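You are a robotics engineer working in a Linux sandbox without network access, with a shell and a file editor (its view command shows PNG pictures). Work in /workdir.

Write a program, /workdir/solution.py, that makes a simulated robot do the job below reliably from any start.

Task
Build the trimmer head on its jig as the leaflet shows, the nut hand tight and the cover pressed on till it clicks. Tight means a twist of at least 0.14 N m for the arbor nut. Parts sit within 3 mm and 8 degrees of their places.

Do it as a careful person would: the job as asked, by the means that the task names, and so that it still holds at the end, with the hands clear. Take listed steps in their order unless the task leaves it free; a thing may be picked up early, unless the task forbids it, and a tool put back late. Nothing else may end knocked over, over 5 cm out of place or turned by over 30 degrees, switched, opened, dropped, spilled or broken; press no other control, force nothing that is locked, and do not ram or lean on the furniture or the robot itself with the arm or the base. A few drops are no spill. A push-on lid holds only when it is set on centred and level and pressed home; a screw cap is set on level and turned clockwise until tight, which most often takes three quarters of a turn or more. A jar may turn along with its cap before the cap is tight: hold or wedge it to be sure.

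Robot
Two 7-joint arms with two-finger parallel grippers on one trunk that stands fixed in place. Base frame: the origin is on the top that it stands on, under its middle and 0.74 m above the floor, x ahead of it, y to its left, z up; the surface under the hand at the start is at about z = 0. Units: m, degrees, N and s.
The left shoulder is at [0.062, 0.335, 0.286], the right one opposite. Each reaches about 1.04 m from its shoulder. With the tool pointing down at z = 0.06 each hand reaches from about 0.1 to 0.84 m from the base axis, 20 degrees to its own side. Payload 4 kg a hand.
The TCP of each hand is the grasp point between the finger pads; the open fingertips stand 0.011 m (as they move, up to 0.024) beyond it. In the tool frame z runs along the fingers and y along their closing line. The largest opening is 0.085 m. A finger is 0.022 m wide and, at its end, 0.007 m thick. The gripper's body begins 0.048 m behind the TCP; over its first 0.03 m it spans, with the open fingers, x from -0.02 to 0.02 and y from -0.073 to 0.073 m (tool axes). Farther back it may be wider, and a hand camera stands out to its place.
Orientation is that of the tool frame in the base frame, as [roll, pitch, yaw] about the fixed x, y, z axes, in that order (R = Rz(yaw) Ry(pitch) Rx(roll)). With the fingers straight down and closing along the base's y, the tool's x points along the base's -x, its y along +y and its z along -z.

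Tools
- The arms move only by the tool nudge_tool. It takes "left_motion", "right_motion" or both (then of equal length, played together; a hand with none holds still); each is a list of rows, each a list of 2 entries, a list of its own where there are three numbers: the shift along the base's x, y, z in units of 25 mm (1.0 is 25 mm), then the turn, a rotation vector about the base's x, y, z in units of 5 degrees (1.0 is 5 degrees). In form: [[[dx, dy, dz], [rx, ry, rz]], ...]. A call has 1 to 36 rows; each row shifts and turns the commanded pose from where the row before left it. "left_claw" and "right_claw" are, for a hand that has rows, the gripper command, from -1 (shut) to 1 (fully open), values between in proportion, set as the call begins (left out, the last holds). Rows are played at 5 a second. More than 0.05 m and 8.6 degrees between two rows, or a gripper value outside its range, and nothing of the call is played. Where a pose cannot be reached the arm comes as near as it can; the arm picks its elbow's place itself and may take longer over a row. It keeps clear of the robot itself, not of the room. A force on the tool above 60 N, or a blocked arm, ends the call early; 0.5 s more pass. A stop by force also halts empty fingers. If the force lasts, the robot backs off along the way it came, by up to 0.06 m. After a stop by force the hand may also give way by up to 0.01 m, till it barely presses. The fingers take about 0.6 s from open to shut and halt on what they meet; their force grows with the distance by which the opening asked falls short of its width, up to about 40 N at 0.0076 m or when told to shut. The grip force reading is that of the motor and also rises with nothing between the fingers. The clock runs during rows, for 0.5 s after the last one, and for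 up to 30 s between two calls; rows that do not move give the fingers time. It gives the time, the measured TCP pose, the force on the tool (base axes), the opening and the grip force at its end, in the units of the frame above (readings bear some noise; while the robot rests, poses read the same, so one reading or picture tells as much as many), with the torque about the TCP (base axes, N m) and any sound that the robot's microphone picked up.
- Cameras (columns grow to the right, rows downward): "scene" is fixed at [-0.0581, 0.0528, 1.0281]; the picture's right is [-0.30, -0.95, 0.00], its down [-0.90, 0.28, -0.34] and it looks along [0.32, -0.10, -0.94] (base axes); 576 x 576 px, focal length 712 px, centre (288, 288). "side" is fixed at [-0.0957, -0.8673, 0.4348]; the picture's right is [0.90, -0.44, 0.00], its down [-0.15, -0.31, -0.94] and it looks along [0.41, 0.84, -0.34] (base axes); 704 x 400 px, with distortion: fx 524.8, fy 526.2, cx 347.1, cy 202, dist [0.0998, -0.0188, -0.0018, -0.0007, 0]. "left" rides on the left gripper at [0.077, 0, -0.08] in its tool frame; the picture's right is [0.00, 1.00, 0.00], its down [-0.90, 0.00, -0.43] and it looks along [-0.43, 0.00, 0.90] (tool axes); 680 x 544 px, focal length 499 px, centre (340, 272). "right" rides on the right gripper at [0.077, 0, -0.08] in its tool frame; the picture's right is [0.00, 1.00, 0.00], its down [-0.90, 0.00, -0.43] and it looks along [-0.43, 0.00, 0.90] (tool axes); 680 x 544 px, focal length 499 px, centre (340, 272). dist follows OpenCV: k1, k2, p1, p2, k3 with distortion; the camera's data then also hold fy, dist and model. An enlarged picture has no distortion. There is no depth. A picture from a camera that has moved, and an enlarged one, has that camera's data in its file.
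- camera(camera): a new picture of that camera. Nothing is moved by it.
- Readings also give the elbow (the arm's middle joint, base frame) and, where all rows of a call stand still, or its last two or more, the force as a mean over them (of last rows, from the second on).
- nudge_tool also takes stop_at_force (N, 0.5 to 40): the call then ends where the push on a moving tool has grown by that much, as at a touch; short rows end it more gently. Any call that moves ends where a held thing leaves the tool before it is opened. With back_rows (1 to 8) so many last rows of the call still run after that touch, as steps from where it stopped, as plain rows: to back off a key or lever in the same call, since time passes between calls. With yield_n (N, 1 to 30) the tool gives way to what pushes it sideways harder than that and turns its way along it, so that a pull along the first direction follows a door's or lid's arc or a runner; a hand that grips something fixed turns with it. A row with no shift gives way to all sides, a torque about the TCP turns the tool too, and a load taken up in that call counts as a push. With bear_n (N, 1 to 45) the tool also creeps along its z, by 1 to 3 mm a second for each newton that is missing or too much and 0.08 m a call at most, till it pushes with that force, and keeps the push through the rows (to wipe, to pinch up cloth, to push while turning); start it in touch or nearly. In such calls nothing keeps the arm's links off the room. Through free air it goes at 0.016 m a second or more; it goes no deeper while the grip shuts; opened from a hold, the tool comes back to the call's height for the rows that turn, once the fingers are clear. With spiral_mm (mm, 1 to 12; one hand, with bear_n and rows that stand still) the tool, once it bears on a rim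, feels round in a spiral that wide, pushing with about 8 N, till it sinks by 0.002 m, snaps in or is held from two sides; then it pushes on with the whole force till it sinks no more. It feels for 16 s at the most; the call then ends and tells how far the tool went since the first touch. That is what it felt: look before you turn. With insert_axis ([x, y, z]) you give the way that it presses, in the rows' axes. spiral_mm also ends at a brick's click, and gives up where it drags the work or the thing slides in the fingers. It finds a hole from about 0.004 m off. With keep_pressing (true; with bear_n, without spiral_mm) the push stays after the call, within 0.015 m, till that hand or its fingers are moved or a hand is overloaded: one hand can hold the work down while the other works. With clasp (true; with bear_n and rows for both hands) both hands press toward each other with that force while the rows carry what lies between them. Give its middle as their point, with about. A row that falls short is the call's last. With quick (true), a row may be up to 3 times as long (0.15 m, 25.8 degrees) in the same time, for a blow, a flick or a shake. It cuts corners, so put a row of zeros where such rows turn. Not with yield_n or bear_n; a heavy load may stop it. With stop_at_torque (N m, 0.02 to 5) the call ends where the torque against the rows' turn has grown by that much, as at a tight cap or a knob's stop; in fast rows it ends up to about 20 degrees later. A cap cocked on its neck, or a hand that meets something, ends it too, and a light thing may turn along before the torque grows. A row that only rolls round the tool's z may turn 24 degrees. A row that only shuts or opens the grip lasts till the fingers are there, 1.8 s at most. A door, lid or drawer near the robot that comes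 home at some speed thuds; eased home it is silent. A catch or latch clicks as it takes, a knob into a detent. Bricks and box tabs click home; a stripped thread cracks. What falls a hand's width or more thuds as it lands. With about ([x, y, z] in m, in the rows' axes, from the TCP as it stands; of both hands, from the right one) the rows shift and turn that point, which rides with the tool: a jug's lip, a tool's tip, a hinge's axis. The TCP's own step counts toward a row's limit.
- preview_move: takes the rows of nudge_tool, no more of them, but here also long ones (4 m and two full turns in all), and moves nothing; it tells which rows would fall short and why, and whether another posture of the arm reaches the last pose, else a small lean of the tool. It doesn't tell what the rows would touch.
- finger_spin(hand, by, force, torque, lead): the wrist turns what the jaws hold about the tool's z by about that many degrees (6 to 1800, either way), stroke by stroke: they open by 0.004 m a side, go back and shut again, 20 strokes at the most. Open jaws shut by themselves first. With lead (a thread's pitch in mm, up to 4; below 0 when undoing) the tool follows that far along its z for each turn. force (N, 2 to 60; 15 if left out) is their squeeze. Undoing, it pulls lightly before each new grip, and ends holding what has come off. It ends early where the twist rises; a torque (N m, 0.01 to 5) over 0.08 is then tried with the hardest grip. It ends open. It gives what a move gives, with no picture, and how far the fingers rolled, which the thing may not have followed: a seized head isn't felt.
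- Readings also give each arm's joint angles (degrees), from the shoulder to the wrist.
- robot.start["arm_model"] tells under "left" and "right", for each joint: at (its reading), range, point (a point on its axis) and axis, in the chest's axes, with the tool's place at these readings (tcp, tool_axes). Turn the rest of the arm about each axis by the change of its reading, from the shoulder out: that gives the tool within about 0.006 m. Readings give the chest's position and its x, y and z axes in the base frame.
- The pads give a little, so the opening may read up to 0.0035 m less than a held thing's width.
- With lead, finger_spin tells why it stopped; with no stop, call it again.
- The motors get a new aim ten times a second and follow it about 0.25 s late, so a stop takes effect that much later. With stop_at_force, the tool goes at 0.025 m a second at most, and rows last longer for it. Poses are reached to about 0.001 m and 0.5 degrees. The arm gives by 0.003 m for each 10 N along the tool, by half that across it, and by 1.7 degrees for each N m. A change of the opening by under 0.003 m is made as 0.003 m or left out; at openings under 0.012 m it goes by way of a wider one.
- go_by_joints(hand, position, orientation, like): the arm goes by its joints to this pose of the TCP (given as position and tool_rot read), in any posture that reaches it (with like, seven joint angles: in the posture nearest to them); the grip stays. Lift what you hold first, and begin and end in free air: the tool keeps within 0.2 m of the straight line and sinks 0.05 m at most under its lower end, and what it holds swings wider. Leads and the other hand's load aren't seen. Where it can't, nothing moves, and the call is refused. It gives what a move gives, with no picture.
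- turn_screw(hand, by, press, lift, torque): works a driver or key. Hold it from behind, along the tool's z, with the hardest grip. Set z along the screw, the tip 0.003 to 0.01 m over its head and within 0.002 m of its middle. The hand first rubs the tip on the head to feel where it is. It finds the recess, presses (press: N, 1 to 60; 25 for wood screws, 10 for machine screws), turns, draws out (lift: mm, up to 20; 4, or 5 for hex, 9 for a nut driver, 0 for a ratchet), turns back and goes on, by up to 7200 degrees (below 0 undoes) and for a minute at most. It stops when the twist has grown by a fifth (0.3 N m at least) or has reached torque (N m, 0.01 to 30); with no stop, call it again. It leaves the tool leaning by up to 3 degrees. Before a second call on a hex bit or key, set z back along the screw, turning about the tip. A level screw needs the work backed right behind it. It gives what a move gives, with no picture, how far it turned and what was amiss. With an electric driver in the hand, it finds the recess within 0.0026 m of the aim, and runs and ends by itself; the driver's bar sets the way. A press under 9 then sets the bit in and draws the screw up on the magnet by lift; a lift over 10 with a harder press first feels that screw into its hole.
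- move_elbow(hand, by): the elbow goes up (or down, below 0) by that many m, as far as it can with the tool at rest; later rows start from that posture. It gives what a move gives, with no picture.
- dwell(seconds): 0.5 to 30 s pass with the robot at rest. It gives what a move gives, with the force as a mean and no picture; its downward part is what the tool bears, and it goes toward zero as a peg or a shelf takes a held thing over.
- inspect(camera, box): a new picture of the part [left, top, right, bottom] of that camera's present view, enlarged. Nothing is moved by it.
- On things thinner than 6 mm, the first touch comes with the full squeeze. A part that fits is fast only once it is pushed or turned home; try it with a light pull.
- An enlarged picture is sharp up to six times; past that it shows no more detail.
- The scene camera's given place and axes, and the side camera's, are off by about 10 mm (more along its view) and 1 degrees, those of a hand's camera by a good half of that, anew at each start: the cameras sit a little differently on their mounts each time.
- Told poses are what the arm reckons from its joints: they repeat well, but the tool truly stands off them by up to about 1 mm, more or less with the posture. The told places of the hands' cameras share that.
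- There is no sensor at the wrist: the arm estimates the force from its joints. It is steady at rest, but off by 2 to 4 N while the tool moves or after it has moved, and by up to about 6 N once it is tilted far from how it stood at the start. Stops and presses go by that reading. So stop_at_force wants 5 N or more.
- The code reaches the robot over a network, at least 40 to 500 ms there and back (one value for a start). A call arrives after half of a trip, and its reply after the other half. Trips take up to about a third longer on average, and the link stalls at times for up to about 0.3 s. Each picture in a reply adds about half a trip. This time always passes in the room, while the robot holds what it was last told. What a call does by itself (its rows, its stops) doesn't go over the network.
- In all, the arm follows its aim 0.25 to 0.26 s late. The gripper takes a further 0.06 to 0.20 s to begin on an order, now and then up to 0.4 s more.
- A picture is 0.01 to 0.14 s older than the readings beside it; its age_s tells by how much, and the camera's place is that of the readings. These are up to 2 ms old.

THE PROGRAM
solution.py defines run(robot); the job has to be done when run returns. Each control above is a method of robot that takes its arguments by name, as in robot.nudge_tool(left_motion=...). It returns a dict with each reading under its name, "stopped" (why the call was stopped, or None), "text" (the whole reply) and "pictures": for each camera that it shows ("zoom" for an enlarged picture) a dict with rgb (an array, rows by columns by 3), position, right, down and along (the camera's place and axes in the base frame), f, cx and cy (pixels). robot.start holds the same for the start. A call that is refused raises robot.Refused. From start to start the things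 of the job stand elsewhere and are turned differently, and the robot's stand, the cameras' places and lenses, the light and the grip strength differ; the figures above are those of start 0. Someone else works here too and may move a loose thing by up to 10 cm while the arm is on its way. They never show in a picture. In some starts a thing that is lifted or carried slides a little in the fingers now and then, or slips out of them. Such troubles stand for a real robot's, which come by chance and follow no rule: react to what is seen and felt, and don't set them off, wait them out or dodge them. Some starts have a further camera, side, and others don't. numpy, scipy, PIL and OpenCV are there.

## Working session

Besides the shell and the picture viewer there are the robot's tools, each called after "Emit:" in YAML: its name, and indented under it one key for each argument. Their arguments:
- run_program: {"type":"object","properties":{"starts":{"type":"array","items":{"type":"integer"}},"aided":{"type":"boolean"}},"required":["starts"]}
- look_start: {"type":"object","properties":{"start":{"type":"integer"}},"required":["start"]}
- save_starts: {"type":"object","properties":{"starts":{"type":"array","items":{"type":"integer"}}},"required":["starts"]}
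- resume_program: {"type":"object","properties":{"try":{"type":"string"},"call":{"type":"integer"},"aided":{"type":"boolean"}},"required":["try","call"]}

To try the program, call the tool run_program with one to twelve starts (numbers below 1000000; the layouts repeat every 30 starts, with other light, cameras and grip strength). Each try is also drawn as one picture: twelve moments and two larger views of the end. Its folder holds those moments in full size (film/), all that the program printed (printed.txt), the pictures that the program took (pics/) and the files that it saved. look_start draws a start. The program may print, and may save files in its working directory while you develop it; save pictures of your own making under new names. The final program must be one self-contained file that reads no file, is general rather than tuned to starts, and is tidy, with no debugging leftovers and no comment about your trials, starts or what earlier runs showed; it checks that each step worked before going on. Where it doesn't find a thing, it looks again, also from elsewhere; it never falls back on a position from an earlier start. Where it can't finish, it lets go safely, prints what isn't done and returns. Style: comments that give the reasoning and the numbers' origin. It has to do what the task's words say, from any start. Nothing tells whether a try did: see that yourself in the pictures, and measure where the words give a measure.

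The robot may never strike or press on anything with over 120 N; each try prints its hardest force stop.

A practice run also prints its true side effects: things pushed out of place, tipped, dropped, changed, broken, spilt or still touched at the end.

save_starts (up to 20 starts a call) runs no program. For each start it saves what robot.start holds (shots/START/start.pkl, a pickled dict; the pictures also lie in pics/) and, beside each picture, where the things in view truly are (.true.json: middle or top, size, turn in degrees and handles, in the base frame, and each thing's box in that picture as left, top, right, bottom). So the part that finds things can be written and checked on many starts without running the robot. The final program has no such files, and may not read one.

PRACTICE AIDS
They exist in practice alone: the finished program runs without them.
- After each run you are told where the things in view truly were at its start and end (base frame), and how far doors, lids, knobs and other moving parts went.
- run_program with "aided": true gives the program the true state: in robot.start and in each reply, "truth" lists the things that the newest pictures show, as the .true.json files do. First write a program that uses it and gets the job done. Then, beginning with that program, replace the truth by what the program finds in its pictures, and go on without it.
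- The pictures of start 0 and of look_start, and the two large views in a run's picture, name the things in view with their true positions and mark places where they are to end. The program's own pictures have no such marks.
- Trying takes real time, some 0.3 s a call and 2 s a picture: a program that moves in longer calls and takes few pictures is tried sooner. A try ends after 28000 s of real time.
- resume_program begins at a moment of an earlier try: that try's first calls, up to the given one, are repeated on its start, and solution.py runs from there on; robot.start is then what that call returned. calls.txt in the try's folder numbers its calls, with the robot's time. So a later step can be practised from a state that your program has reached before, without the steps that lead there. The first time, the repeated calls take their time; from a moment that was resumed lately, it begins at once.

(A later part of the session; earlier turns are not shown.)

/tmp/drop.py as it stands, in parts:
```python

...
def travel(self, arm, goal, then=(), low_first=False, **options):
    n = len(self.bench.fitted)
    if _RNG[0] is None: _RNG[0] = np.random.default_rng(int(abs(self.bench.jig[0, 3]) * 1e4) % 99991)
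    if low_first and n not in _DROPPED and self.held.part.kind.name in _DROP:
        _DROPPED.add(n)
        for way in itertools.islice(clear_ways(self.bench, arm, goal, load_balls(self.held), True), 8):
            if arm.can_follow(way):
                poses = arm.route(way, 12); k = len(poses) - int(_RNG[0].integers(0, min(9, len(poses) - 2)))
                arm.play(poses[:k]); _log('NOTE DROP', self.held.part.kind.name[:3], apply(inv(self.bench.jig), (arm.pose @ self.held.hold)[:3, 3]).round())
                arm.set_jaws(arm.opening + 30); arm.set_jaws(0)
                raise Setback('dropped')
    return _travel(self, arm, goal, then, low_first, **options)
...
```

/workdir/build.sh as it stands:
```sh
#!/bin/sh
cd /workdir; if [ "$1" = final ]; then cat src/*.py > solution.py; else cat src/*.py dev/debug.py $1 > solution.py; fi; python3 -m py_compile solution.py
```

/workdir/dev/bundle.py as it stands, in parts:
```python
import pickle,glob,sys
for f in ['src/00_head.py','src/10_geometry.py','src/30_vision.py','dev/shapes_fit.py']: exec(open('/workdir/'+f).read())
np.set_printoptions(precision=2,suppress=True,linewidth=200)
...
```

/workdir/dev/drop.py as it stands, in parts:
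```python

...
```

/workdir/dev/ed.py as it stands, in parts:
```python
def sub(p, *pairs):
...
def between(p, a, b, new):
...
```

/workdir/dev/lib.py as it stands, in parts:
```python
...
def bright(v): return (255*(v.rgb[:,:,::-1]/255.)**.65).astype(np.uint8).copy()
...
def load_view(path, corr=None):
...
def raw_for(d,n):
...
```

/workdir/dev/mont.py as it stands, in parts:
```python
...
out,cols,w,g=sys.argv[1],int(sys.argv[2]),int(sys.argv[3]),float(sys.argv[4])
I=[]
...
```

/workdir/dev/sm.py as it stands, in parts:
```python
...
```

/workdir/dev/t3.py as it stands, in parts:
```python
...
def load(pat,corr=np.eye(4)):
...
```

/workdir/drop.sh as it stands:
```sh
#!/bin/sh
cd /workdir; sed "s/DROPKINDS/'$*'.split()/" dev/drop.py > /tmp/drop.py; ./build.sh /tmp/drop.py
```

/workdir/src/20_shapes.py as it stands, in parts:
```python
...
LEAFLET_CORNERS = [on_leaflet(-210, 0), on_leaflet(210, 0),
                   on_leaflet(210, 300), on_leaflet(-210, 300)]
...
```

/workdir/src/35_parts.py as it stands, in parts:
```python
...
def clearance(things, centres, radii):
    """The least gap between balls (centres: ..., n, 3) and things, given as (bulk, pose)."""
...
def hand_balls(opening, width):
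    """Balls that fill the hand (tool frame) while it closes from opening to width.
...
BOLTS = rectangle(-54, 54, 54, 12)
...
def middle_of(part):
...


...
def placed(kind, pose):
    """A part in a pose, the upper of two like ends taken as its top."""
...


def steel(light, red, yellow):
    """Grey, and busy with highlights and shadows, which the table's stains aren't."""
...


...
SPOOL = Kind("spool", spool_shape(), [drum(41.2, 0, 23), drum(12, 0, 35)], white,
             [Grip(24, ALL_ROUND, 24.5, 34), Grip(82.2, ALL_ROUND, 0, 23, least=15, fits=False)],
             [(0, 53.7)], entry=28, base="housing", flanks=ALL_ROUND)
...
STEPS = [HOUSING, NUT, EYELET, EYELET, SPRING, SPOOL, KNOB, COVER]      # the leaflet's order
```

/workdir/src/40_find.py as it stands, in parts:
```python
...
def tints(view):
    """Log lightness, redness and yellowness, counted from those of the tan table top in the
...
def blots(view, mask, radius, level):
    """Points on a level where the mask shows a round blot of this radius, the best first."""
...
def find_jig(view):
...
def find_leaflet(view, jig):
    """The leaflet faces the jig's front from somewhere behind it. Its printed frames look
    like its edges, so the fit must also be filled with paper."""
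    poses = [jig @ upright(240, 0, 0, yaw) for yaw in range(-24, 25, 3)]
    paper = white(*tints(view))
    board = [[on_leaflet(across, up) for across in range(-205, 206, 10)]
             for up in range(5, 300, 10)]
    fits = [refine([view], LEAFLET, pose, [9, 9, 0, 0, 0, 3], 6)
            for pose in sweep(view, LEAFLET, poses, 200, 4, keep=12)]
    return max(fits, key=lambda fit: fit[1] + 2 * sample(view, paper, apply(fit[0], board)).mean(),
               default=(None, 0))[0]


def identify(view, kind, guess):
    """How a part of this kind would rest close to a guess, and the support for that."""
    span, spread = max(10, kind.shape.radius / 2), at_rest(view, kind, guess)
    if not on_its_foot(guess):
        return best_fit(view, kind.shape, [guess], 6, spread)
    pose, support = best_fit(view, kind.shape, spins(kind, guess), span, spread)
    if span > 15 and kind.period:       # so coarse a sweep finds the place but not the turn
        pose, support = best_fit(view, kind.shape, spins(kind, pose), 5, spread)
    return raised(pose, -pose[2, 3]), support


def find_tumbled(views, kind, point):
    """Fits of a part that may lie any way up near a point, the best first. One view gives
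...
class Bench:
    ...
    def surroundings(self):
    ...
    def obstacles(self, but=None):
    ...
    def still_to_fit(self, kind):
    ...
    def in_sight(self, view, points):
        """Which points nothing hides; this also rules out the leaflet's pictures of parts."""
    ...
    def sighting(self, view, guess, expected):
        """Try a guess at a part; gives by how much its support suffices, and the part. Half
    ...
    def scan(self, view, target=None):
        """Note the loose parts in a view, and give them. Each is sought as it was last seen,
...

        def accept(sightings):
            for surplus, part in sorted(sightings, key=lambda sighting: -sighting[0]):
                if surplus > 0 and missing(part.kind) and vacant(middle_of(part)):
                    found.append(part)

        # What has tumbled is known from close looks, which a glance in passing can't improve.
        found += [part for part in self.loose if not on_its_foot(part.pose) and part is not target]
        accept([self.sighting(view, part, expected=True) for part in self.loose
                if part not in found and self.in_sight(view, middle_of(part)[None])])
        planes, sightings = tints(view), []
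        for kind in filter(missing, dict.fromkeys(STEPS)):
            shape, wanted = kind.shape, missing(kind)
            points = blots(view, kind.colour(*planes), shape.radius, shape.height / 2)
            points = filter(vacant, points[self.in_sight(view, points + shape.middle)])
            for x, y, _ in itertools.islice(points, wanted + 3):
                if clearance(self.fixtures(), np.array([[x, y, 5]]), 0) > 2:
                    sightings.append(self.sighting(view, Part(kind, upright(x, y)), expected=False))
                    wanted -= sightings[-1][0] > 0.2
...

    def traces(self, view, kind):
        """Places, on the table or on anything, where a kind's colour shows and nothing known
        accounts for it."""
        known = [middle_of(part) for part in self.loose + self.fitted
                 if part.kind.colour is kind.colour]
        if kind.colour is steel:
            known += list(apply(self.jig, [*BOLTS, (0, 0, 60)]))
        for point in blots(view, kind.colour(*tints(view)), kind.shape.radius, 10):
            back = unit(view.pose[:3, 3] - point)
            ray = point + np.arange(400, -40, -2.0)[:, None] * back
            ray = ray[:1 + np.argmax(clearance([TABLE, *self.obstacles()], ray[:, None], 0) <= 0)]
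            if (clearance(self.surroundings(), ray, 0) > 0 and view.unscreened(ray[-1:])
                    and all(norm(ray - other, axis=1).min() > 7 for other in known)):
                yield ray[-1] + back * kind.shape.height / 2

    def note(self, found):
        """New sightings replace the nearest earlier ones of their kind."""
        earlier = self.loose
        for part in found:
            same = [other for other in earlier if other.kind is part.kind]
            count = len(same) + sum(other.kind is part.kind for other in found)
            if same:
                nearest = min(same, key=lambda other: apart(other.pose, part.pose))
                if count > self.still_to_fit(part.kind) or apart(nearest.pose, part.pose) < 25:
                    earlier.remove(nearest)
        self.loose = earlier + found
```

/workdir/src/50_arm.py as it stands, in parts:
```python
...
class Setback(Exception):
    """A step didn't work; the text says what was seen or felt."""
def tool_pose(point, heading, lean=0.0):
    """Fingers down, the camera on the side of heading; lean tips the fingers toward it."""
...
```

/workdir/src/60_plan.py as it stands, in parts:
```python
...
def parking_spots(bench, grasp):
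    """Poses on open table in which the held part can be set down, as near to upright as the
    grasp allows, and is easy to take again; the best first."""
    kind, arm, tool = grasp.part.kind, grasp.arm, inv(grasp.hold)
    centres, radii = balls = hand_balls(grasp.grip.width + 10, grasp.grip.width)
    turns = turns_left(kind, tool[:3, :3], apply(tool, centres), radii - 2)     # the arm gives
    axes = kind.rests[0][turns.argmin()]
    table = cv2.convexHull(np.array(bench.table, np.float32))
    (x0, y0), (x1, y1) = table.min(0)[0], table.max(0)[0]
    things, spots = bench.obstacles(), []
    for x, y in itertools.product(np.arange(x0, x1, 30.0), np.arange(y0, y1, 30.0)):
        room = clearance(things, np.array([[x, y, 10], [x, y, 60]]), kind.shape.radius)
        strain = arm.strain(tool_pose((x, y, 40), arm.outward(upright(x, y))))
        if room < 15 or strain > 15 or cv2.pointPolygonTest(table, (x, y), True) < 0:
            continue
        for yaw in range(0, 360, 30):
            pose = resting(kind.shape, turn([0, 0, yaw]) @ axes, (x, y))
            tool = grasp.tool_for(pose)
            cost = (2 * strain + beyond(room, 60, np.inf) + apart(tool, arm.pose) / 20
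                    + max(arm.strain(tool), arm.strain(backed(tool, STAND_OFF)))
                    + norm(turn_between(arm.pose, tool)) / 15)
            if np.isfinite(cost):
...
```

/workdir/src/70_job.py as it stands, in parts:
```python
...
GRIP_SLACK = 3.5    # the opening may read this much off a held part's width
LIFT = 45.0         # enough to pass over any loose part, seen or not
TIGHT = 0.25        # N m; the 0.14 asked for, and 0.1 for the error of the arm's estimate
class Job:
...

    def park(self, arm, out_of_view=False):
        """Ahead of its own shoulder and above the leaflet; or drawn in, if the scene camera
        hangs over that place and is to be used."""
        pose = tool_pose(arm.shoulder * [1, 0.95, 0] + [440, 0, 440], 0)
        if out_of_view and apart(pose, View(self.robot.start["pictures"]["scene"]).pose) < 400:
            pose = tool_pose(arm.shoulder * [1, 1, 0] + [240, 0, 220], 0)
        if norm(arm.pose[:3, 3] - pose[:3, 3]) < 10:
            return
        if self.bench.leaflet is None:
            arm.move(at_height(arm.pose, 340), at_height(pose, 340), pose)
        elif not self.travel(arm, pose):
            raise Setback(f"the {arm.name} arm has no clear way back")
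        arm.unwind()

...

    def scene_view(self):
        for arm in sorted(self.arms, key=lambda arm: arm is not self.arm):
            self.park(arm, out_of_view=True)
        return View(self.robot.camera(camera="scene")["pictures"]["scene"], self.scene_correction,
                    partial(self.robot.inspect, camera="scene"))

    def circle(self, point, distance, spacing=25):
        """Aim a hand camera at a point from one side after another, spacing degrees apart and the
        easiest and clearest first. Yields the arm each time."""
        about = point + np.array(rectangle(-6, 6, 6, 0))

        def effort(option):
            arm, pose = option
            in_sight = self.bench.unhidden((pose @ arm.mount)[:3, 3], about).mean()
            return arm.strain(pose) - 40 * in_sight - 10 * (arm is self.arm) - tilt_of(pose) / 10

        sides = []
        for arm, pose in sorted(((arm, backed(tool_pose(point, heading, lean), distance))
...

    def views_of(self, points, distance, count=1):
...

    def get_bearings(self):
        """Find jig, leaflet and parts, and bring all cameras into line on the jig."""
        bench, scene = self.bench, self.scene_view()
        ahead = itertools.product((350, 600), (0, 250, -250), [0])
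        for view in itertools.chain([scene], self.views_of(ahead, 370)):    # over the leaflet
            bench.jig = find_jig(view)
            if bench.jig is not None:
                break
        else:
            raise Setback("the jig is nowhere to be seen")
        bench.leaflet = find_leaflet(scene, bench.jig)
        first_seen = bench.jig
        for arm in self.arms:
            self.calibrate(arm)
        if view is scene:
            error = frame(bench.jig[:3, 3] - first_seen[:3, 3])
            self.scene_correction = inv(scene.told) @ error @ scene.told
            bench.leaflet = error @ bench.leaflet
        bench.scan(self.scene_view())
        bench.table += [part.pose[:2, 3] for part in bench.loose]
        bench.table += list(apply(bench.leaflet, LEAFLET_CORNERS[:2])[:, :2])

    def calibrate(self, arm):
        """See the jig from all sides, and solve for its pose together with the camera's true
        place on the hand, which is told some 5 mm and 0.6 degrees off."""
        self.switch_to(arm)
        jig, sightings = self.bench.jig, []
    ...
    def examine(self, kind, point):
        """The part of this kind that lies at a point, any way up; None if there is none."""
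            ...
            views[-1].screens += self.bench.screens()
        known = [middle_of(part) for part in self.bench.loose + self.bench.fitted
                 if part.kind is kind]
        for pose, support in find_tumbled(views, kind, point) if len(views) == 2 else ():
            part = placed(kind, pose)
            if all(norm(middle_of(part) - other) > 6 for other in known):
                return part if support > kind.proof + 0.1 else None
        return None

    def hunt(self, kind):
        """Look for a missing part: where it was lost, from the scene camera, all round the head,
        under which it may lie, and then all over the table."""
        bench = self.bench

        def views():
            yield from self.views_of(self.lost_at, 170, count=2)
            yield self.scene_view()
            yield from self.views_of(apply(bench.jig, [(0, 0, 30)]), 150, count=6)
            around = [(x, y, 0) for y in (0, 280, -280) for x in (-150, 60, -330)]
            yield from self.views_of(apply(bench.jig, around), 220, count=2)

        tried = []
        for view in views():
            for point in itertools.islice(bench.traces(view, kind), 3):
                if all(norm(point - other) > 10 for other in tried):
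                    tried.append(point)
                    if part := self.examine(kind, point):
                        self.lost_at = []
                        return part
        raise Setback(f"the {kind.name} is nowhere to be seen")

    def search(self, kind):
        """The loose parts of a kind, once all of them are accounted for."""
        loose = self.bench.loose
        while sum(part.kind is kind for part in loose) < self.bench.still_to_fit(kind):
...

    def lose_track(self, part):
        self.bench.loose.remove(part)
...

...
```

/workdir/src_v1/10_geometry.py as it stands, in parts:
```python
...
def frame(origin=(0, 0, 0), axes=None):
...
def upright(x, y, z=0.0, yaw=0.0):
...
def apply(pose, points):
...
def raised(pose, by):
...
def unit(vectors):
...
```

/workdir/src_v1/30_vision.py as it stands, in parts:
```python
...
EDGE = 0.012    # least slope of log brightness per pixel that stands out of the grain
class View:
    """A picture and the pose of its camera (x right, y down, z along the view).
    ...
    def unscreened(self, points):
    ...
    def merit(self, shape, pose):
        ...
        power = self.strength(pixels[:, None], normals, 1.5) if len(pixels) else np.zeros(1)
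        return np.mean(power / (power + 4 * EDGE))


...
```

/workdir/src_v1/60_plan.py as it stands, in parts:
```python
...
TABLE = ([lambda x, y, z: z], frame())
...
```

View /workdir/pics/a.png

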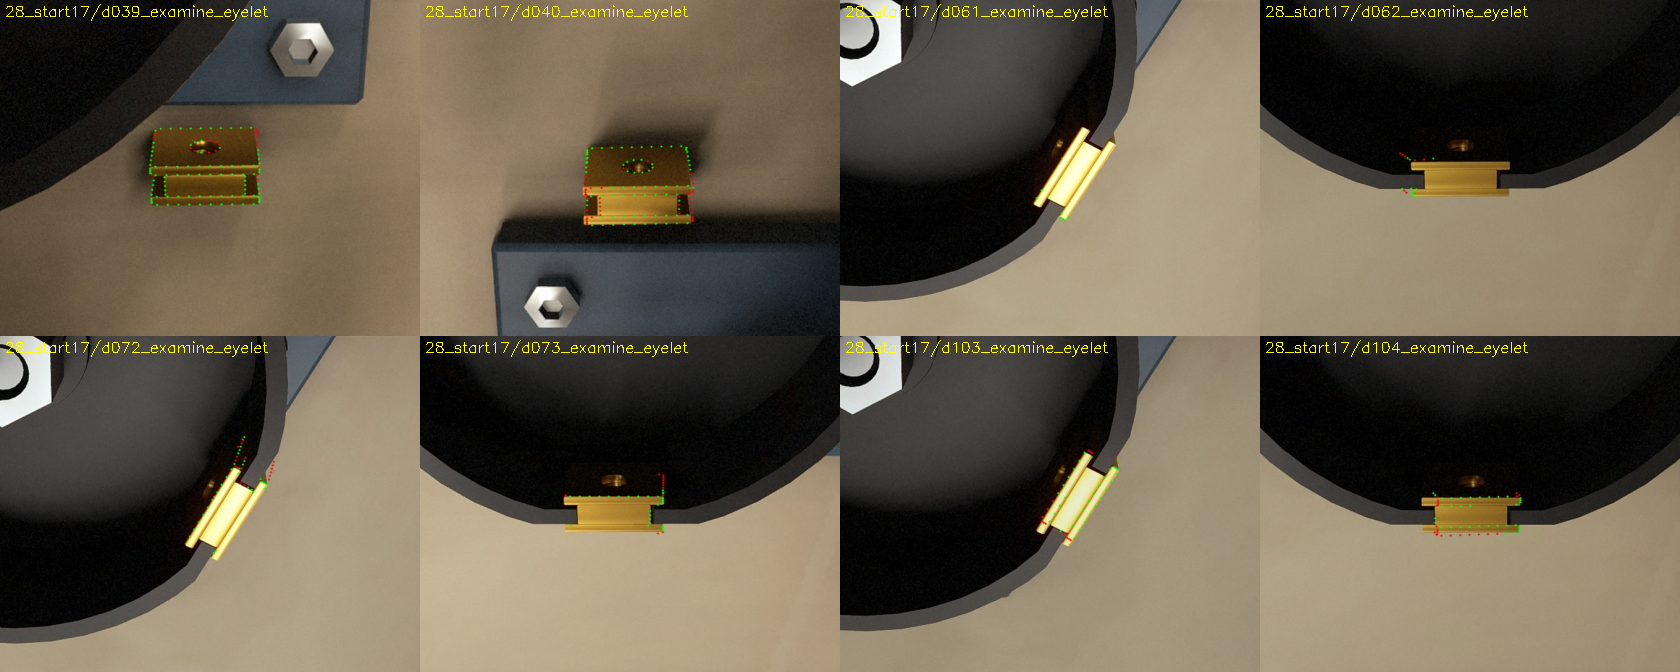

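```bash
cd /workdir && cat > /tmp/e.py <<'E'
exec(open('dev/ed.py').read())
F='src/40_find.py'; J='src/70_job.py'
sub('src/30_vision.py','return np.mean(power / (power + 4 * EDGE))','return np.sum(power / (power + 4 * EDGE)) / max(len(power), 30)')
sub(F,'''    return raised(pose, -pose[2, 3]), support
''','''    return raised(pose, -pose[2, 3]), support * (abs(pose[2, 3]) < 3 + 2 * spread[2])
''','''        accept([self.sighting(view, part, expected=True) for part in self.loose
                if part not in found and self.in_sight(view, middle_of(part)[None])])
''','''        accept([self.sighting(view, part, expected=True) for part in self.loose if part is target
                or part not in found and self.in_sight(view, middle_of(part)[None])])
''')
between(F,'    def traces(','    def note(','''    def traces(self, view, kind):
        """Places, on the table or on anything, where a kind's colour shows and nothing known
        accounts for it. Beyond 300 mm from the work there may be things of which nothing is known."""
        known = [middle_of(part) for part in self.loose if part.kind.colour is kind.colour]
        known += [middle_of(part) for part in self.fitted if part.kind is kind]
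        known += list(apply(self.jig, BOLTS)) if kind.colour is steel else []
        for point in blots(view, kind.colour(*tints(view)), kind.shape.radius, 10):
            back = unit(view.pose[:3, 3] - point)
            ray = point + np.arange(400, -40, -2.0)[:, None] * back
            hit = np.argmax(clearance([TABLE, *self.obstacles()], ray[:, None], 0) <= 0)
            if (clearance(self.surroundings(), ray[:hit + 1], 0) > 0 and view.unscreened(ray[[hit]])
                    and self.off_table(point) < 300
                    and all(norm(ray - other, axis=1).min() > 9 for other in known)):
                yield ray[hit] + back * kind.shape.height / 3

    def off_table(self, point):
        """How far a point is outside of the part of the table that is known to be there."""
        outline = cv2.convexHull(np.array(self.table, np.float32)[:, :2].copy())
        return -cv2.pointPolygonTest(outline, (float(point[0]), float(point[1])), True)

    def could_rest(self, part):
        """It neither floats, nor is sunk in the table, nor is its twin seen again."""
        hull = apply(part.pose, part.kind.shape.hull)
        return (hull[:, 2].min() > -4 and clearance([TABLE, *self.obstacles()], hull, 0) < 6
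                and all(norm(middle_of(part) - middle_of(other)) > 6
                        for other in self.loose + self.fitted if other.kind is part.kind))

''')
sub('src/60_plan.py','''    table = cv2.convexHull(np.array(bench.table, np.float32))
    (x0, y0), (x1, y1) = table.min(0)[0], table.max(0)[0]
''','''    (x0, y0, _), (x1, y1, _) = np.min(bench.table, 0), np.max(bench.table, 0)
''','cv2.pointPolygonTest(table, (x, y), True) < 0','bench.off_table((x, y)) > 0')
between(J,'    def park(','        if norm(arm.pose[:3, 3] - pose','''    def park(self, arm, drawn_in=False):
        """Ahead of its own shoulder, and higher than the leaflet."""
        pose = tool_pose(arm.shoulder * [1, 0.95, 1] + ([240, 0, 220] if drawn_in else [440, 0, 155]), 0)
''')
between(J,'    def scene_view(','    def circle(','''    def scene_views(self):
        """Two views, as the arms hide other places when drawn in. That comes first if the camera
        hangs ahead of the robot."""
        ahead = self.robot.start["pictures"]["scene"]["position"][0] > 0.2
        for drawn_in in (ahead, not ahead):
            for arm in sorted(self.arms, key=lambda arm: arm is not self.arm):
                self.park(arm, drawn_in)
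            yield View(self.robot.camera(camera="scene")["pictures"]["scene"],
                       self.scene_correction, partial(self.robot.inspect, camera="scene"))

''')
between(J,'    def get_bearings(','    def calibrate(','''    def get_bearings(self):
        """Find jig, leaflet and parts, and bring all cameras into line on the jig."""
        bench, scenes = self.bench, []
        ahead = itertools.product((350, 600), (0, 250, -250), [0])
        for view in itertools.chain(self.scene_views(), self.views_of(ahead, 370)):
            scenes += [view] if self.arm is None else []
            bench.jig = first_seen = find_jig(view)
            if bench.jig is not None:
                break
        else:
            raise Setback("the jig is nowhere to be seen")
        bench.leaflet = find_leaflet(scenes[-1], bench.jig)
        for arm in self.arms:
            self.calibrate(arm)
        if view in scenes:
            error = frame((bench.jig - first_seen)[:3, 3])
            self.scene_correction = inv(view.told) @ error @ view.told
            bench.leaflet = error @ bench.leaflet
        for view in self.scene_views():
            bench.scan(view)
            if len(bench.loose) == len(STEPS):
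                break
        bench.table = [bench.jig[:3, 3], *apply(bench.leaflet, LEAFLET_CORNERS[:2]),
                       *(part.pose[:3, 3] for part in bench.loose)]

''')
between(J,"        known = [middle_of(part) for part in self.bench.loose + self",'    def lose_track(','''        for pose, support in find_tumbled(views, kind, point) if len(views) == 2 else ():
            if support > TUMBLED_PROOF and self.bench.could_rest(placed(kind, pose)):
                return placed(kind, pose)
        return None

    def search(self, kind):
        """The loose parts of a kind. One that is missing is sought where it was lost, from the
        scene camera, all round the head, under which it may lie, and then all over the table."""
        bench, tried = self.bench, []

        def missing():
            return sum(part.kind is kind for part in bench.loose) < bench.still_to_fit(kind)

        around = [(x, y, 0) for y in (0, 280, -280) for x in (-150, 60, -330)]
        views = itertools.chain(self.views_of(self.lost_at, 170, count=2), self.scene_views(),
                                self.views_of(apply(bench.jig, [(0, 0, 30)]), 150, count=6),
                                self.views_of(apply(bench.jig, around), 220, count=2))
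        while missing():
            view = next(views, None)
            if view is None:
                self.lost_at = self.lost_at or [bench.jig[:3, 3]]
                raise Setback(f"the {kind.name} is nowhere to be seen")
            bench.scan(view)
            # What hasn't been lost, only not seen yet, is at first expected to stand.
            for point in itertools.islice(bench.traces(view, kind), 3 if self.lost_at else 0):
                if missing() and all(norm(point - other) > 10 for other in tried):
                    tried.append(point)
                    bench.loose += filter(None, [self.examine(kind, point)])
        return [part for part in bench.loose if part.kind is kind]

''')
sub(J,'LIFT = 45.0 ','TUMBLED_PROOF = 0.65    # support; of thousands of poses, one gets 0.6 by chance\nLIFT = 45.0 ')
sub(F,'''               default=(None, 0))[0]''','''               default=(poses[8], 0))[0]''')
E
python3 /tmp/e.py; cat > /tmp/t2.py <<'E'
import pickle,numpy as np
print([tuple((1000*np.array(pickle.load(open(f'shots/{s}/start.pkl','rb'))['pictures']['scene']['position'])).astype(int).tolist()) for s in range(30)])
E
python3 /tmp/t2.py
```

```text
[(-58, 52, 1028), (565, 368, 1039), (127, 304, 953), (100, -27, 1046), (-3, -37, 1117), (457, 188, 1076), (52, -68, 1039), (56, 121, 1102), (-91, 172, 1000), (77, 98, 1109), (629, 344, 1024), (-64, -115, 1073), (-18, 148, 1068), (-77, 111, 1133), (28, 11, 1089), (27, 92, 1028), (78, 263, 1051), (-49, 66, 994), (53, 130, 1064), (821, 440, 1426), (77, 35, 1094), (-201, 239, 663), (-95, -37, 1029), (725, 422, 1091), (628, 375, 1064), (-63, -72, 1064), (10, 84, 1028), (-2, 22, 1057), (-100, 131, 1027), (477, 14, 1041)]
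```

```bash
cd /workdir && sed -i 's/integers(0, min(9/integers(1, min(8/' dev/drop.py && ./drop.sh nut eyelet spring spool knob cover
```

```text
(no output)
```

Emit:
run_program:
  starts: [16,22,25]

```text
start 16: the program ran to its end; ended at 639 s after 324 calls; force stops 2, the hardest at 60 N; side effects: none; picture: runs/029_start16/film.png
truly, at the start (base frame, m): head housing middle [0.366, 0.267, 0.018], turned 52.0 degrees; line eyelet middle [0.402, 0.1, 0.008], turned 159.0 degrees; line eyelet middle [0.259, -0.011, 0.008], turned 16.0 degrees; head spring middle [0.206, -0.019, 0.012], turned 126.0 degrees; wound spool middle [0.35, -0.224, 0.018], turned -31.0 degrees; bump knob middle [0.181, -0.229, 0.014], turned 9.0 degrees; arbor nut middle [0.23, 0.11, 0.008], turned -6.0 degrees; head cover middle [0.531, -0.251, 0.01], turned -81.0 degrees; leaflet middle [0.635, 0.12, 0.133], turned -85.0 degrees
truly, at the end (base frame, m): head housing middle [0.355, 0.0, 0.063], turned 87.0 degrees; line eyelet middle [0.358, 0.048, 0.073], turned 87.0 degrees; line eyelet middle [0.328, -0.089, 0.004], turned -89.0 degrees; head spring middle [0.206, -0.019, 0.012], turned 126.0 degrees; wound spool middle [0.371, -0.172, 0.018], turned -28.0 degrees; bump knob middle [0.181, -0.229, 0.014], turned 9.0 degrees; arbor nut middle [0.355, 0.0, 0.061], turned -3.0 degrees; head cover middle [0.531, -0.251, 0.01], turned -81.0 degrees; leaflet middle [0.635, 0.12, 0.133], turned -85.0 degrees
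Trying again: dropped.
Trying again: dropped.
Trying again: dropped.
Trying again: the left arm has no clear way back.
Trying again: the right arm didn't get there: stopped in row 2 (right hand): the force on the tool passed its limit at 60 N (the readings are from after the stop); the commanded pose is now the measured one.
Trying again: the right arm didn't get there: stopped in row 2 (right hand): the force on the tool passed its limit at 60 N (the readings are from after the stop); the commanded pose is now the measured one.
Stopped, as the eyelet couldn't be fitted. Not fitted: eyelet, spring, spool, knob, cover.

start 22: the program ran to its end; ended at 521 s after 308 calls; force stops 0; side effects: none; picture: runs/029_start22/film.png
truly, at the start (base frame, m): head housing middle [0.315, 0.075, 0.018], turned -63.0 degrees; line eyelet middle [0.153, 0.164, 0.008], turned 52.0 degrees; line eyelet middle [0.398, -0.428, 0.008], turned 59.0 degrees; head spring middle [0.147, -0.04, 0.012], turned 170.0 degrees; wound spool middle [0.109, -0.205, 0.018], turned -177.0 degrees; bump knob middle [0.299, -0.176, 0.014], turned 150.0 degrees; arbor nut middle [0.216, 0.215, 0.008], turned -169.0 degrees; head cover middle [0.341, -0.34, 0.01], turned 178.0 degrees; leaflet middle [0.526, -0.022, 0.133], turned -82.0 degrees
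truly, at the end (base frame, m): head housing middle [0.305, -0.05, 0.063], turned -91.0 degrees; line eyelet middle [0.153, 0.164, 0.008], turned 52.0 degrees; line eyelet middle [0.398, -0.428, 0.008], turned 59.0 degrees; head spring middle [0.147, -0.04, 0.012], turned 170.0 degrees; wound spool middle [0.109, -0.205, 0.018], turned -177.0 degrees; bump knob middle [0.299, -0.176, 0.014], turned 150.0 degrees; arbor nut middle [0.293, -0.017, 0.057], turned -160.0 degrees; head cover middle [0.341, -0.34, 0.01], turned 178.0 degrees
Trying again: dropped.
Trying again: the right arm has no clear way back.
Trying again: the right arm has no clear way back.
Trying again: the right arm has no clear way back.
Stopped, as the nut couldn't be fitted. Not fitted: nut, eyelet, eyelet, spring, spool, knob, cover.

start 25: the program ran to its end; ended at 864 s after 438 calls; force stops 0; side effects: none; picture: runs/029_start25/film.png
truly, at the start (base frame, m): head housing middle [0.136, 0.161, 0.018], turned -130.0 degrees; line eyelet middle [0.112, -0.246, 0.008], turned -40.0 degrees; line eyelet middle [0.39, -0.181, 0.008], turned 46.0 degrees; head spring middle [0.204, 0.319, 0.012], turned -109.0 degrees; wound spool middle [0.257, -0.06, 0.018], turned -157.0 degrees; bump knob middle [0.101, -0.144, 0.014], turned 36.0 degrees; arbor nut middle [0.301, 0.147, 0.008], turned 80.0 degrees; head cover middle [0.282, -0.296, 0.01], turned 83.0 degrees; leaflet middle [0.558, 0.167, 0.133], turned -96.0 degrees
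truly, at the end (base frame, m): head housing middle [0.255, 0.05, 0.063], turned -90.0 degrees; line eyelet middle [0.112, -0.246, 0.008], turned -40.0 degrees; line eyelet middle [0.256, -0.037, 0.032], turned 89.0 degrees; head spring middle [0.204, 0.319, 0.012], turned -109.0 degrees; wound spool middle [0.257, -0.06, 0.018], turned -157.0 degrees; bump knob middle [0.101, -0.144, 0.014], turned 36.0 degrees; arbor nut middle [0.255, 0.05, 0.061], turned 71.0 degrees; head cover middle [0.282, -0.296, 0.01], turned 83.0 degrees; leaflet middle [0.558, 0.167, 0.133], turned -96.0 degrees
Trying again: dropped.
Trying again: dropped.
Trying again: the eyelet is never where it was last seen.
Trying again: the eyelet is never where it was last seen.
Trying again: the eyelet is never where it was last seen.
Stopped, as the eyelet couldn't be fitted. Not fitted: eyelet, eyelet, spring, spool, knob, cover.
```

```bash
cd /workdir; python3 dev/sm.py 029
```

```text
029_start16  hou:r4 SP g-1.8 c.92 | nut:r7 <62:DROP nut [ -0. -1. 121.]> [65:dropped] x57/.47 x95/.46 x102/.32 x95/.46 x98/.34 x0/.95 nut:r22 g6.9 c1.00 | eye:r7 <126:DROP eye [13. 63. 95.]> *thud* [129:dropped] x179/.73 eye:r118 eye:r8 g-0.5 c.97 | eye:l106 eye:l7 <206:DROP eye [-29. -76. 95.]> *thud* [209:dropped] x90/.87~~~~~~ [223:the left arm has no clear way back] eye:r164 [232:the right arm didn't get there: stopped in row 2 (right hand): the for] x89/.76 eye:r167 [244:the right arm didn't get there: stopped in row 2 (right hand): the for]
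029_start22  hou:l4 SP g1.5 c.88 | nut:r20 <56:DROP nut [-12. 33. 121.]> [59:dropped] x81/.57 x37/.43 x43/.41 x44/.37 x63/.35~ x42/.00 x52/.30~~ [92:the right arm has no clear way back] x48/.15 x38/.47 x42/.41 x45/.42 x65/.35 x78/.33 x88/.38 x42/.00~~~~ [130:the right arm has no clear way back] x63/.36 x45/.36 x38/.47 x45/.42 x30/.26 x82/.58~ x42/.00 x50/.27~~ [166:the right arm has no clear way back]
029_start25  hou:r5 g-0.5 c.87 | nut:r7 <51:DROP nut [-0. -0. 90.]> [54:dropped] x103/.37 x1/.74 nut:r8 g7.0 c.94 | eye:l7 <103:DROP eye [ 30. -88. 85.]> [106:dropped] x90/.75 eye:l208 x90/.83 eye:l208 x90/.90 eye:l207 x90/.89 eye:l208 x90/.89 eye:l208 x90/.89 eye:l208 x90/.90 eye:l208 x90/.91 eye:l208 [173:the eyelet is never where it was last seen] x90/.90 eye:l208 x90/.81 eye:l208 x90/.89 eye:l208 x90/.84 eye:l208 x90/.80 eye:l209 x90/.80 eye:l208 x90/.87 eye:l208 x90/.84 eye:l208 [240:the eyelet is never where it was last seen] x90/.92 eye:l208 x90/.87 eye:l208 x90/.88 eye:l208 x90/.86 eye:l208 x90/.90 eye:l208 x90/.86 eye:l209 x90/.89 eye:l208 x90/.85 eye:l208 [307:the eyelet is never where it was last seen]
```

```bash
cd /workdir && sed -n 214,246p runs/029_start16/log.txt | cut -c1-210; sed -n 56,66p runs/029_start16/log.txt | cut -c1-150; echo;  sed -n 56,93p runs/029_start22/log.txt | cut -c1-190; sed -n 112,122p runs/029_start25/log.txt | cut -c1-150
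```

```text
. l 570.5 travel/move [326.6 -88.7 72.5] h-90 t0 F [ 1. -2. 1.] w85.3
. l 572.9 travel/move [ 340.2 -108.7 69.1] h-60 t20 F [ 3. -2. 0.] w85.3
examine eyelet [327.1 -88.7 3.5] -> [327.3 -88.9 4.1] tilt 90 13s 0.87 #54 #55
no way l 3 [504. 310. 441.] h0 t0 left hand would fall short: row 5, 6, 7, 8, 9, 10 (row 5: joint 6 at its end (1 is at the shoulder); short by 0.015 m and 0.0 degrees; another posture of the arm reaches the la
no way l 3 [504. 310. 441.] h0 t0 left hand would fall short: row 5, 6, 7, 8, 9, 10, 11, 12 (row 5: joint 6 at its end (1 is at the shoulder); short by 0.045 m and 0.0 degrees; another posture of the arm reache
no way l 3 [504. 310. 441.] h0 t0 left hand would fall short: row 5, 6, 7, 8, 9, 10 (row 5: joint 6 at its end (1 is at the shoulder); short by 0.015 m and 0.0 degrees; another posture of the arm reaches the la
no way l 3 [504. 310. 441.] h0 t0 left hand would fall short: row 5, 6, 7, 8, 9, 10 (row 5: joint 6 at its end (1 is at the shoulder); short by 0.015 m and 0.0 degrees; another posture of the arm reaches the la
no way l 4 [504. 310. 441.] h0 t0 left hand would fall short: row 5, 6, 7, 8 (row 5: joint 6 at its end (1 is at the shoulder); short by 0.015 m and 0.0 degrees; another posture of the arm reaches the last pose
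no way l 4 [504. 310. 441.] h0 t0 left hand would fall short: row 5, 6, 7, 8 (row 5: joint 6 at its end (1 is at the shoulder); short by 0.015 m and 0.0 degrees; another posture of the arm reaches the last pose
SETBACK stand_off the left arm has no clear way back
SETBACK add the left arm has no clear way back
. l 589.3 set_jaws/stay [ 339.5 -108.8 69. ] h-60 t20 F [ 3. -2. 0.] w85.3
. l 590.1 recover/let_go [ 346.8 -122.4 111.2] h-60 t20 F [ 1. -2. -1.] w85.3
. l 594.2 travel/move [504.6 311.1 440.8] h0 t0 F [ 2. -3. -1.] w85.3
. r 599.5 travel/move [ 327.4 -188.1 67.2] h91 t60 F [-4. -2. 2.] w34.1
grasp eyelet right cost 164 open 34 width 18 [-2. 0. 34.2]
scan spr(210,-28)0.52 spr(207,-21)0.88 eyeF(329,-81)0.77 -> ['spr', 'eye'] 0.4s #56
. r 601.6 add/move [ 328.5 -135.5 38.7] h91 t60 F [-3. -1. 1.] w34.1 {'stopped': 'stopped in row 2 (right hand): the force on the tool passed its limit at 60 N (the readings are from after the stop); the comman
SETBACK add the right arm didn't get there: stopped in row 2 (right hand): the force on the tool passed its limit at 60 N (the readings are from after the stop); the commanded pose is now the measured one
. r 603.3 set_jaws/stay [ 328.6 -134.5 38.2] h91 t60 F [-2. -2. 0.] w43.9 {'stops so far': '1, the hardest at 60 N'}
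. r 604.2 recover/let_go [ 329.5 -173.1 60.1] h91 t60 F [-3. -1. 1.] w43.9 {'stops so far': '1, the hardest at 60 N'}
. r 608.4 travel/move [327.8 -88.6 173.7] h30 t0 F [-1. -0. 1.] w85.3 {'stops so far': '1, the hardest at 60 N'}
scan spo(353,-221)0.86 kno(182,-232)0.85 spr(208,-22)0.57 -> ['spo', 'kno', 'spr'] 0.4s #57
. r 613.7 travel/move [ 340.4 -110.3 69.4] h-60 t20 F [-2. 1. 2.] w85.3 {'stops so far': '1, the hardest at 60 N'}
. r 619.8 travel/move [ 339.8 -109.4 69. ] h120 t20 F [-1. -2. 2.] w85.3 {'stops so far': '1, the hardest at 60 N'}
examine eyelet [328.3 -89.2 3.7] -> [328. -88.9 3.7] tilt 89 11s 0.76 #58 #59
. r 634.4 travel/move [ 329.6 -187.4 69.1] h91 t60 F [-2. -2. 1.] w33.5 {'stops so far': '1, the hardest at 60 N'}
grasp eyelet right cost 167 open 34 width 18 [-2. 0. 35.2]
scan spr(208,-24)0.54 spr(207,-21)0.90 eyeF(328,-81)0.75 -> ['spr', 'eye'] 0.4s #60
. r 636.5 add/move [ 328.2 -130.6 36.1] h92 t59 F [-2. -1. 1.] w33.5 {'stopped': 'stopped in row 2 (right hand): the force on the tool passed its limit at 60 N (the readings are from after the stop); the comman
SETBACK add the right arm didn't get there: stopped in row 2 (right hand): the force on the tool passed its limit at 60 N (the readings are from after the stop); the commanded pose is now the measured one
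. r 638.1 set_jaws/stay [ 328.3 -130.7 35.8] h92 t59 F [-2. -1. 1.] w43.7 {'stops so far': '2, the hardest at 60 N'}
. r 638.9 recover/let_go [ 328.8 -169.4 58.5] h92 t59 F [-3. -2. 2.] w43.7 {'stops so far': '2, the hardest at 60 N'}
. r 131.5 settle/move [231.3 109.4 45.2] h85 t0 F [-1. -0. 1.] w34.8
. r 133.0 add/feel [230.1 109.9 26.1] h86 t0 F [-1. -1. 1.] w34.8
. r 134.8 set_jaws/stay [230.2 109.9 26.4] h85 t0 F [-1. -0. 1.] w18.7
. r 136.5 add/move [230.5 109.6 71.1] h85 t0 F [-1. -0. 0.] w18.7
load [ -0.9 -0.4 -27.6 -0.2 0.3 -59.6] 0.96 #10
. r 141.9 fit/travel [354.2 0.3 148.5] h90 t0 F [-1. 0. -0.] w18.7
NOTE DROP nut [ -0. -1. 121.]
. r 143.6 set_jaws/stay [354.2 0.2 148.4] h90 t0 F [-1. 0. 0.] w49.1
. r 145.8 set_jaws/stay [354.1 0.2 148.6] h90 t0 F [ 0. -0. 0.] w0.0
SETBACK add dropped
. r 147.4 set_jaws/stay [354. 0.2 148.6] h90 t0 F [ 0. -0. 0.] w9.9

NOTE DROP nut [-12. 33. 121.]
. r 139.3 set_jaws/stay [292.9 -16.6 149. ] h105 t0 F [0. 0. 2.] w49.3
. r 141.2 set_jaws/stay [292.9 -16.6 149. ] h105 t0 F [0. 0. 2.] w0.0
SETBACK add dropped
. r 142.8 set_jaws/stay [292.9 -16.6 149. ] h105 t0 F [-0. 0. 2.] w9.9
. r 143.9 recover/let_go [292.6 -16.1 194. ] h105 t0 F [-1. -1. 1.] w9.9
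. r 146.6 travel/move [322.5 33.1 179.2] h60 t20 F [-1. -2. 2.] w85.3
scan spo(108,-205)0.80 spr(147,-41)0.59 nut(159,-35)0.41 nut(130,-44)0.40 kno(297,-180)0.57 kno(298,-176)0.83 -> ['spo', 'spr', 'kno'] 0.9s #10
. r 153.3 travel/move [230.2 -15.3 80.5] h150 t20 F [ 1. -0. 1.] w85.3
. r 159.5 travel/move [230.1 -15.2 81.6] h-30 t20 F [ 1. -3. 2.] w85.3
examine nut [250.3 -27.3 14. ] -> [250.5 -22.4 4.1] tilt 81 5s 0.57 #11 #12
. r 168.4 travel/move [176.4 -8.9 73. ] h60 t20 F [ 1. -1. 1.] w85.3
. r 171.8 travel/move [188.5 -31. 73. ] h-0 t20 F [-1. 0. 2.] w85.3
examine nut [163.9 -30.9 5.6] -> [137.9 -42.7 4.9] tilt 37 5s 0.43 #13 #14
. r 179.8 travel/move [155.3 -18.5 93.6] h61 t20 F [ 1. -1. 1.] w85.3
. r 183.2 travel/move [168.5 -41. 94.5] h-1 t20 F [-1. 2. 2.] w85.3
examine nut [143.6 -40.4 27.1] -> [145.9 -41.1 20.3] tilt 43 4s 0.41 #15 #16
. r 193.5 travel/move [242.9 11.5 180.9] h150 t20 F [ 1. -3. 0.] w85.3
scan cov(340,-343)0.66 kno(300,-179)0.75 -> ['kno', 'cov'] 0.4s #17
. r 200.0 travel/move [ 374.8 -358.1 72.9] h-0 t20 F [-1. 2. 3.] w85.3
. r 203.2 travel/move [ 362.2 -379.8 72.9] h-60 t20 F [0. 2. 2.] w85.3
examine nut [ 350. -358.7 5.4] -> [ 338.5 -343.9 4.5] tilt 44 5s 0.37 #18 #19
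. r 212.7 travel/move [293.1 -44.2 138. ] h61 t0 F [ 2. -1. 1.] w85.3
. r 215.4 travel/move [293.2 -45. 136.9] h-1 t0 F [ 1. -1. 1.] w85.3
examine nut [292.9 -44.2 65.9] -> [272.2 -44.7 42.3] tilt 63 4s 0.35 #20 #21
. r 224.0 travel/move [ 504.4 -310.2 441.6] h0 t0 F [-1. -1. 2.] w85.3
scan eye(396,-427)0.80 eye(153,163)0.79 spo(109,-206)0.85 spr(146,-41)0.71 kno(299,-176)0.86 cov(343,-342)0.91 -> ['cov', 'kno', 'spo', 'eye', 'eye', 'spr'] 1.2s #22
no way r 4 [-95. 184. 71.] h150 t20 right hand would fall short: row 14, 15, 16, 17, 18, 19, 20, 21, 22, 23 (row 14: joint 6 at its end (1 is at the shoulder); short by 0.004 m and 1.0 degre
. r 235.6 travel/move [-94.9 183.3 69.7] h150 t20 F [ 2. -0. 2.] w85.3
. r 238.8 travel/move [-95.6 159.7 70.9] h-150 t20 F [2. 0. 1.] w85.3
examine nut [-74. 171.3 3.5] -> [-70.9 189.6 -5.3] tilt 42 5s 0.00 #23 #24
. r 247.9 travel/move [-89.7 100.9 70.4] h120 t20 F [ 1. -2. 3.] w85.3
. r 251.1 travel/move [-65.2 101.8 70.2] h60 t20 F [-0. -1. 3.] w85.3
examine nut [-78. 80.8 3.4] -> [-102.3 71.8 -0.4] tilt 52 5s 0.30 #25 #26
no way r 4 [ 305. -311. 506.] h0 t0 right hand would fall short: row 7, 8, 9, 10, 11, 12, 13, 14, 15, 16 (row 7: joint 6 at its end (1 is at the shoulder); short by 0.025 m and 0.0 degrees; 
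no way r 4 [ 305. -311. 506.] h0 t0 right hand would fall short: row 7, 8, 9, 10, 11, 12, 13, 14, 15, 16 (row 7: joint 6 at its end (1 is at the shoulder); short by 0.025 m and 0.0 degrees; 
SETBACK add the right arm has no clear way back
. r 258.7 set_jaws/stay [-65.3 102. 70.3] h60 t20 F [-0. -1. 3.] w85.3
. l 349.8 travel/move [265.8 -57.5 91.7] h-60 t20 F [-0. -0. 1.] w85.3
examine eyelet [254.3 -36.5 26.2] -> [256.3 -37.4 32.4] tilt 90 11s 0.75 #24 #25
. l 363.9 travel/move [257.7 -39.4 140.4] h-92 t1 F [ 0. -1. -1.] w31.5
grasp eyelet left cost 208 open 32 width 16 [ 0. -8. 17.8]
scan spo(257,-61)0.92 eyeF(264,-39)0.87 -> ['spo'] 0.5s #26
. l 366.5 travel/move [256. -37.3 202.6] h-60 t0 F [ 0. -1. -2.] w85.3
scan spo(257,-61)0.90 -> ['spo'] 0.5s #27
. l 368.7 travel/move [254.5 -34.6 96. ] h-90 t0 F [-0. -2. 3.] w85.3
. l 371.0 travel/move [266. -54.4 91.3] h-60 t20 F [ 1. -1. 0.] w85.3
examine eyelet [254.4 -34.5 26.6] -> [256.3 -37.2 31.8] tilt 90 10s 0.83 #28 #29
. l 384.2 travel/move [256.5 -38.4 140.3] h-92 t1 F [-1. -2. -0.] w31.9
```

```bash
cd /workdir && cat > /tmp/t.py <<'E'
exec(open('dev/lib.py').read())
ims=[]
for d,n in (('runs/029_start22',10),('runs/029_start22',17)):
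    v=load_view(raw_for(d,n)); m=steel(*tints(v)); ims+=[bright(v),cv2.cvtColor((255*m).astype(np.uint8),cv2.COLOR_GRAY2BGR)]
cv2.imwrite('pics/b.png',cv2.resize(np.vstack([np.hstack(ims[:2]),np.hstack(ims[2:])]),None,fx=.85,fy=.85,interpolation=cv2.INTER_AREA))
im=cv2.imread('runs/029_start16/film.png'); print(im.shape); cv2.imwrite('pics/a.png',im[int(im.shape[0]*.58):])
E
python3 /tmp/t.py
```

```text
(1000, 1280, 3)
```

View /workdir/pics/a.png

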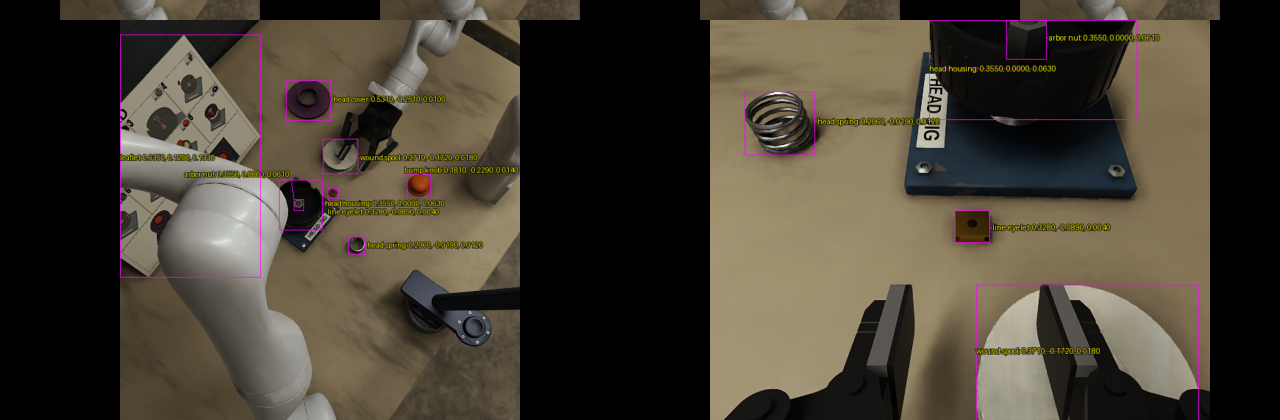

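View /workdir/pics/b.png

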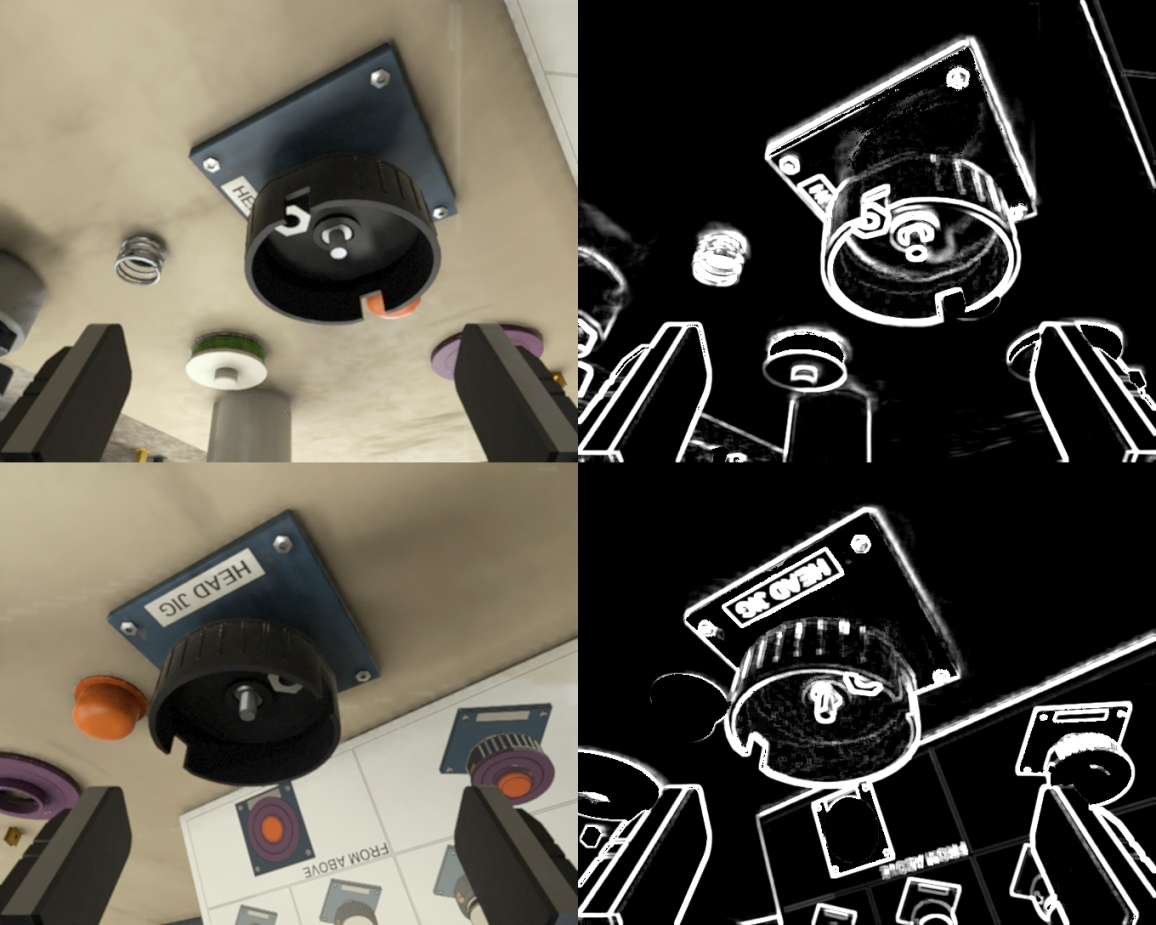

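```bash
cd /workdir && cat > /tmp/t.py <<'E'
exec(open('dev/lib.py').read())
c,r=hand_balls(34,18)
for p in ((328.5,-135.5,38.7),(328.2,-130.6,36.1),(328,-120,29)):
    T=tool_pose(p,91,60); w=apply(T,c); sp=upright(350,-224)
    d=clearance([(SPOOL.bulk,sp)],w[:,None],r[:,None]); i=d.argmin(); print(d[i],c[i],r[i])
    h=apply(inv(T)@sp,SPOOL.shape.hull); k=np.argsort(np.hypot(h[:,0],h[:,1]))[:3]; print(h[k], h[np.argsort(-h[:,0])[:2]])
E
python3 /tmp/t.py; ls runs/029_start16/pics | grep png | tail -8;  python3 dev/mont.py a 2 680 1 runs/029_start16/d056* runs/029_start16/d060*
```

```text
17.699996948242188 [  0.  18. -92.] 32.0
[[-38.86   6.57 -35.3 ]
 [-38.44   9.31 -34.58]
 [-39.37   3.89 -36.19]] [[-37.74  20.67 -33.37]
 [-37.77  17.8  -33.41]]
15.154067993164062 [  0.  18. -92.] 32.0
[[-39.06   6.79 -40.85]
 [-39.57   4.11 -41.74]
 [-38.64   9.53 -40.12]] [[-37.94  20.88 -38.92]
 [-37.97  18.02 -38.96]]
9.995037078857422 [  0.  18. -92.] 32.0
[[-38.21   6.8  -53.58]
 [-38.72   4.12 -54.47]
 [-37.79   9.54 -52.85]] [[-37.09  20.9  -51.65]
 [-37.12  18.03 -51.69]]
326_zoom.png
340_right.png
341_zoom.png
347_right.png
350_zoom.png
354_zoom.png
357_right.png
358_zoom.png
```

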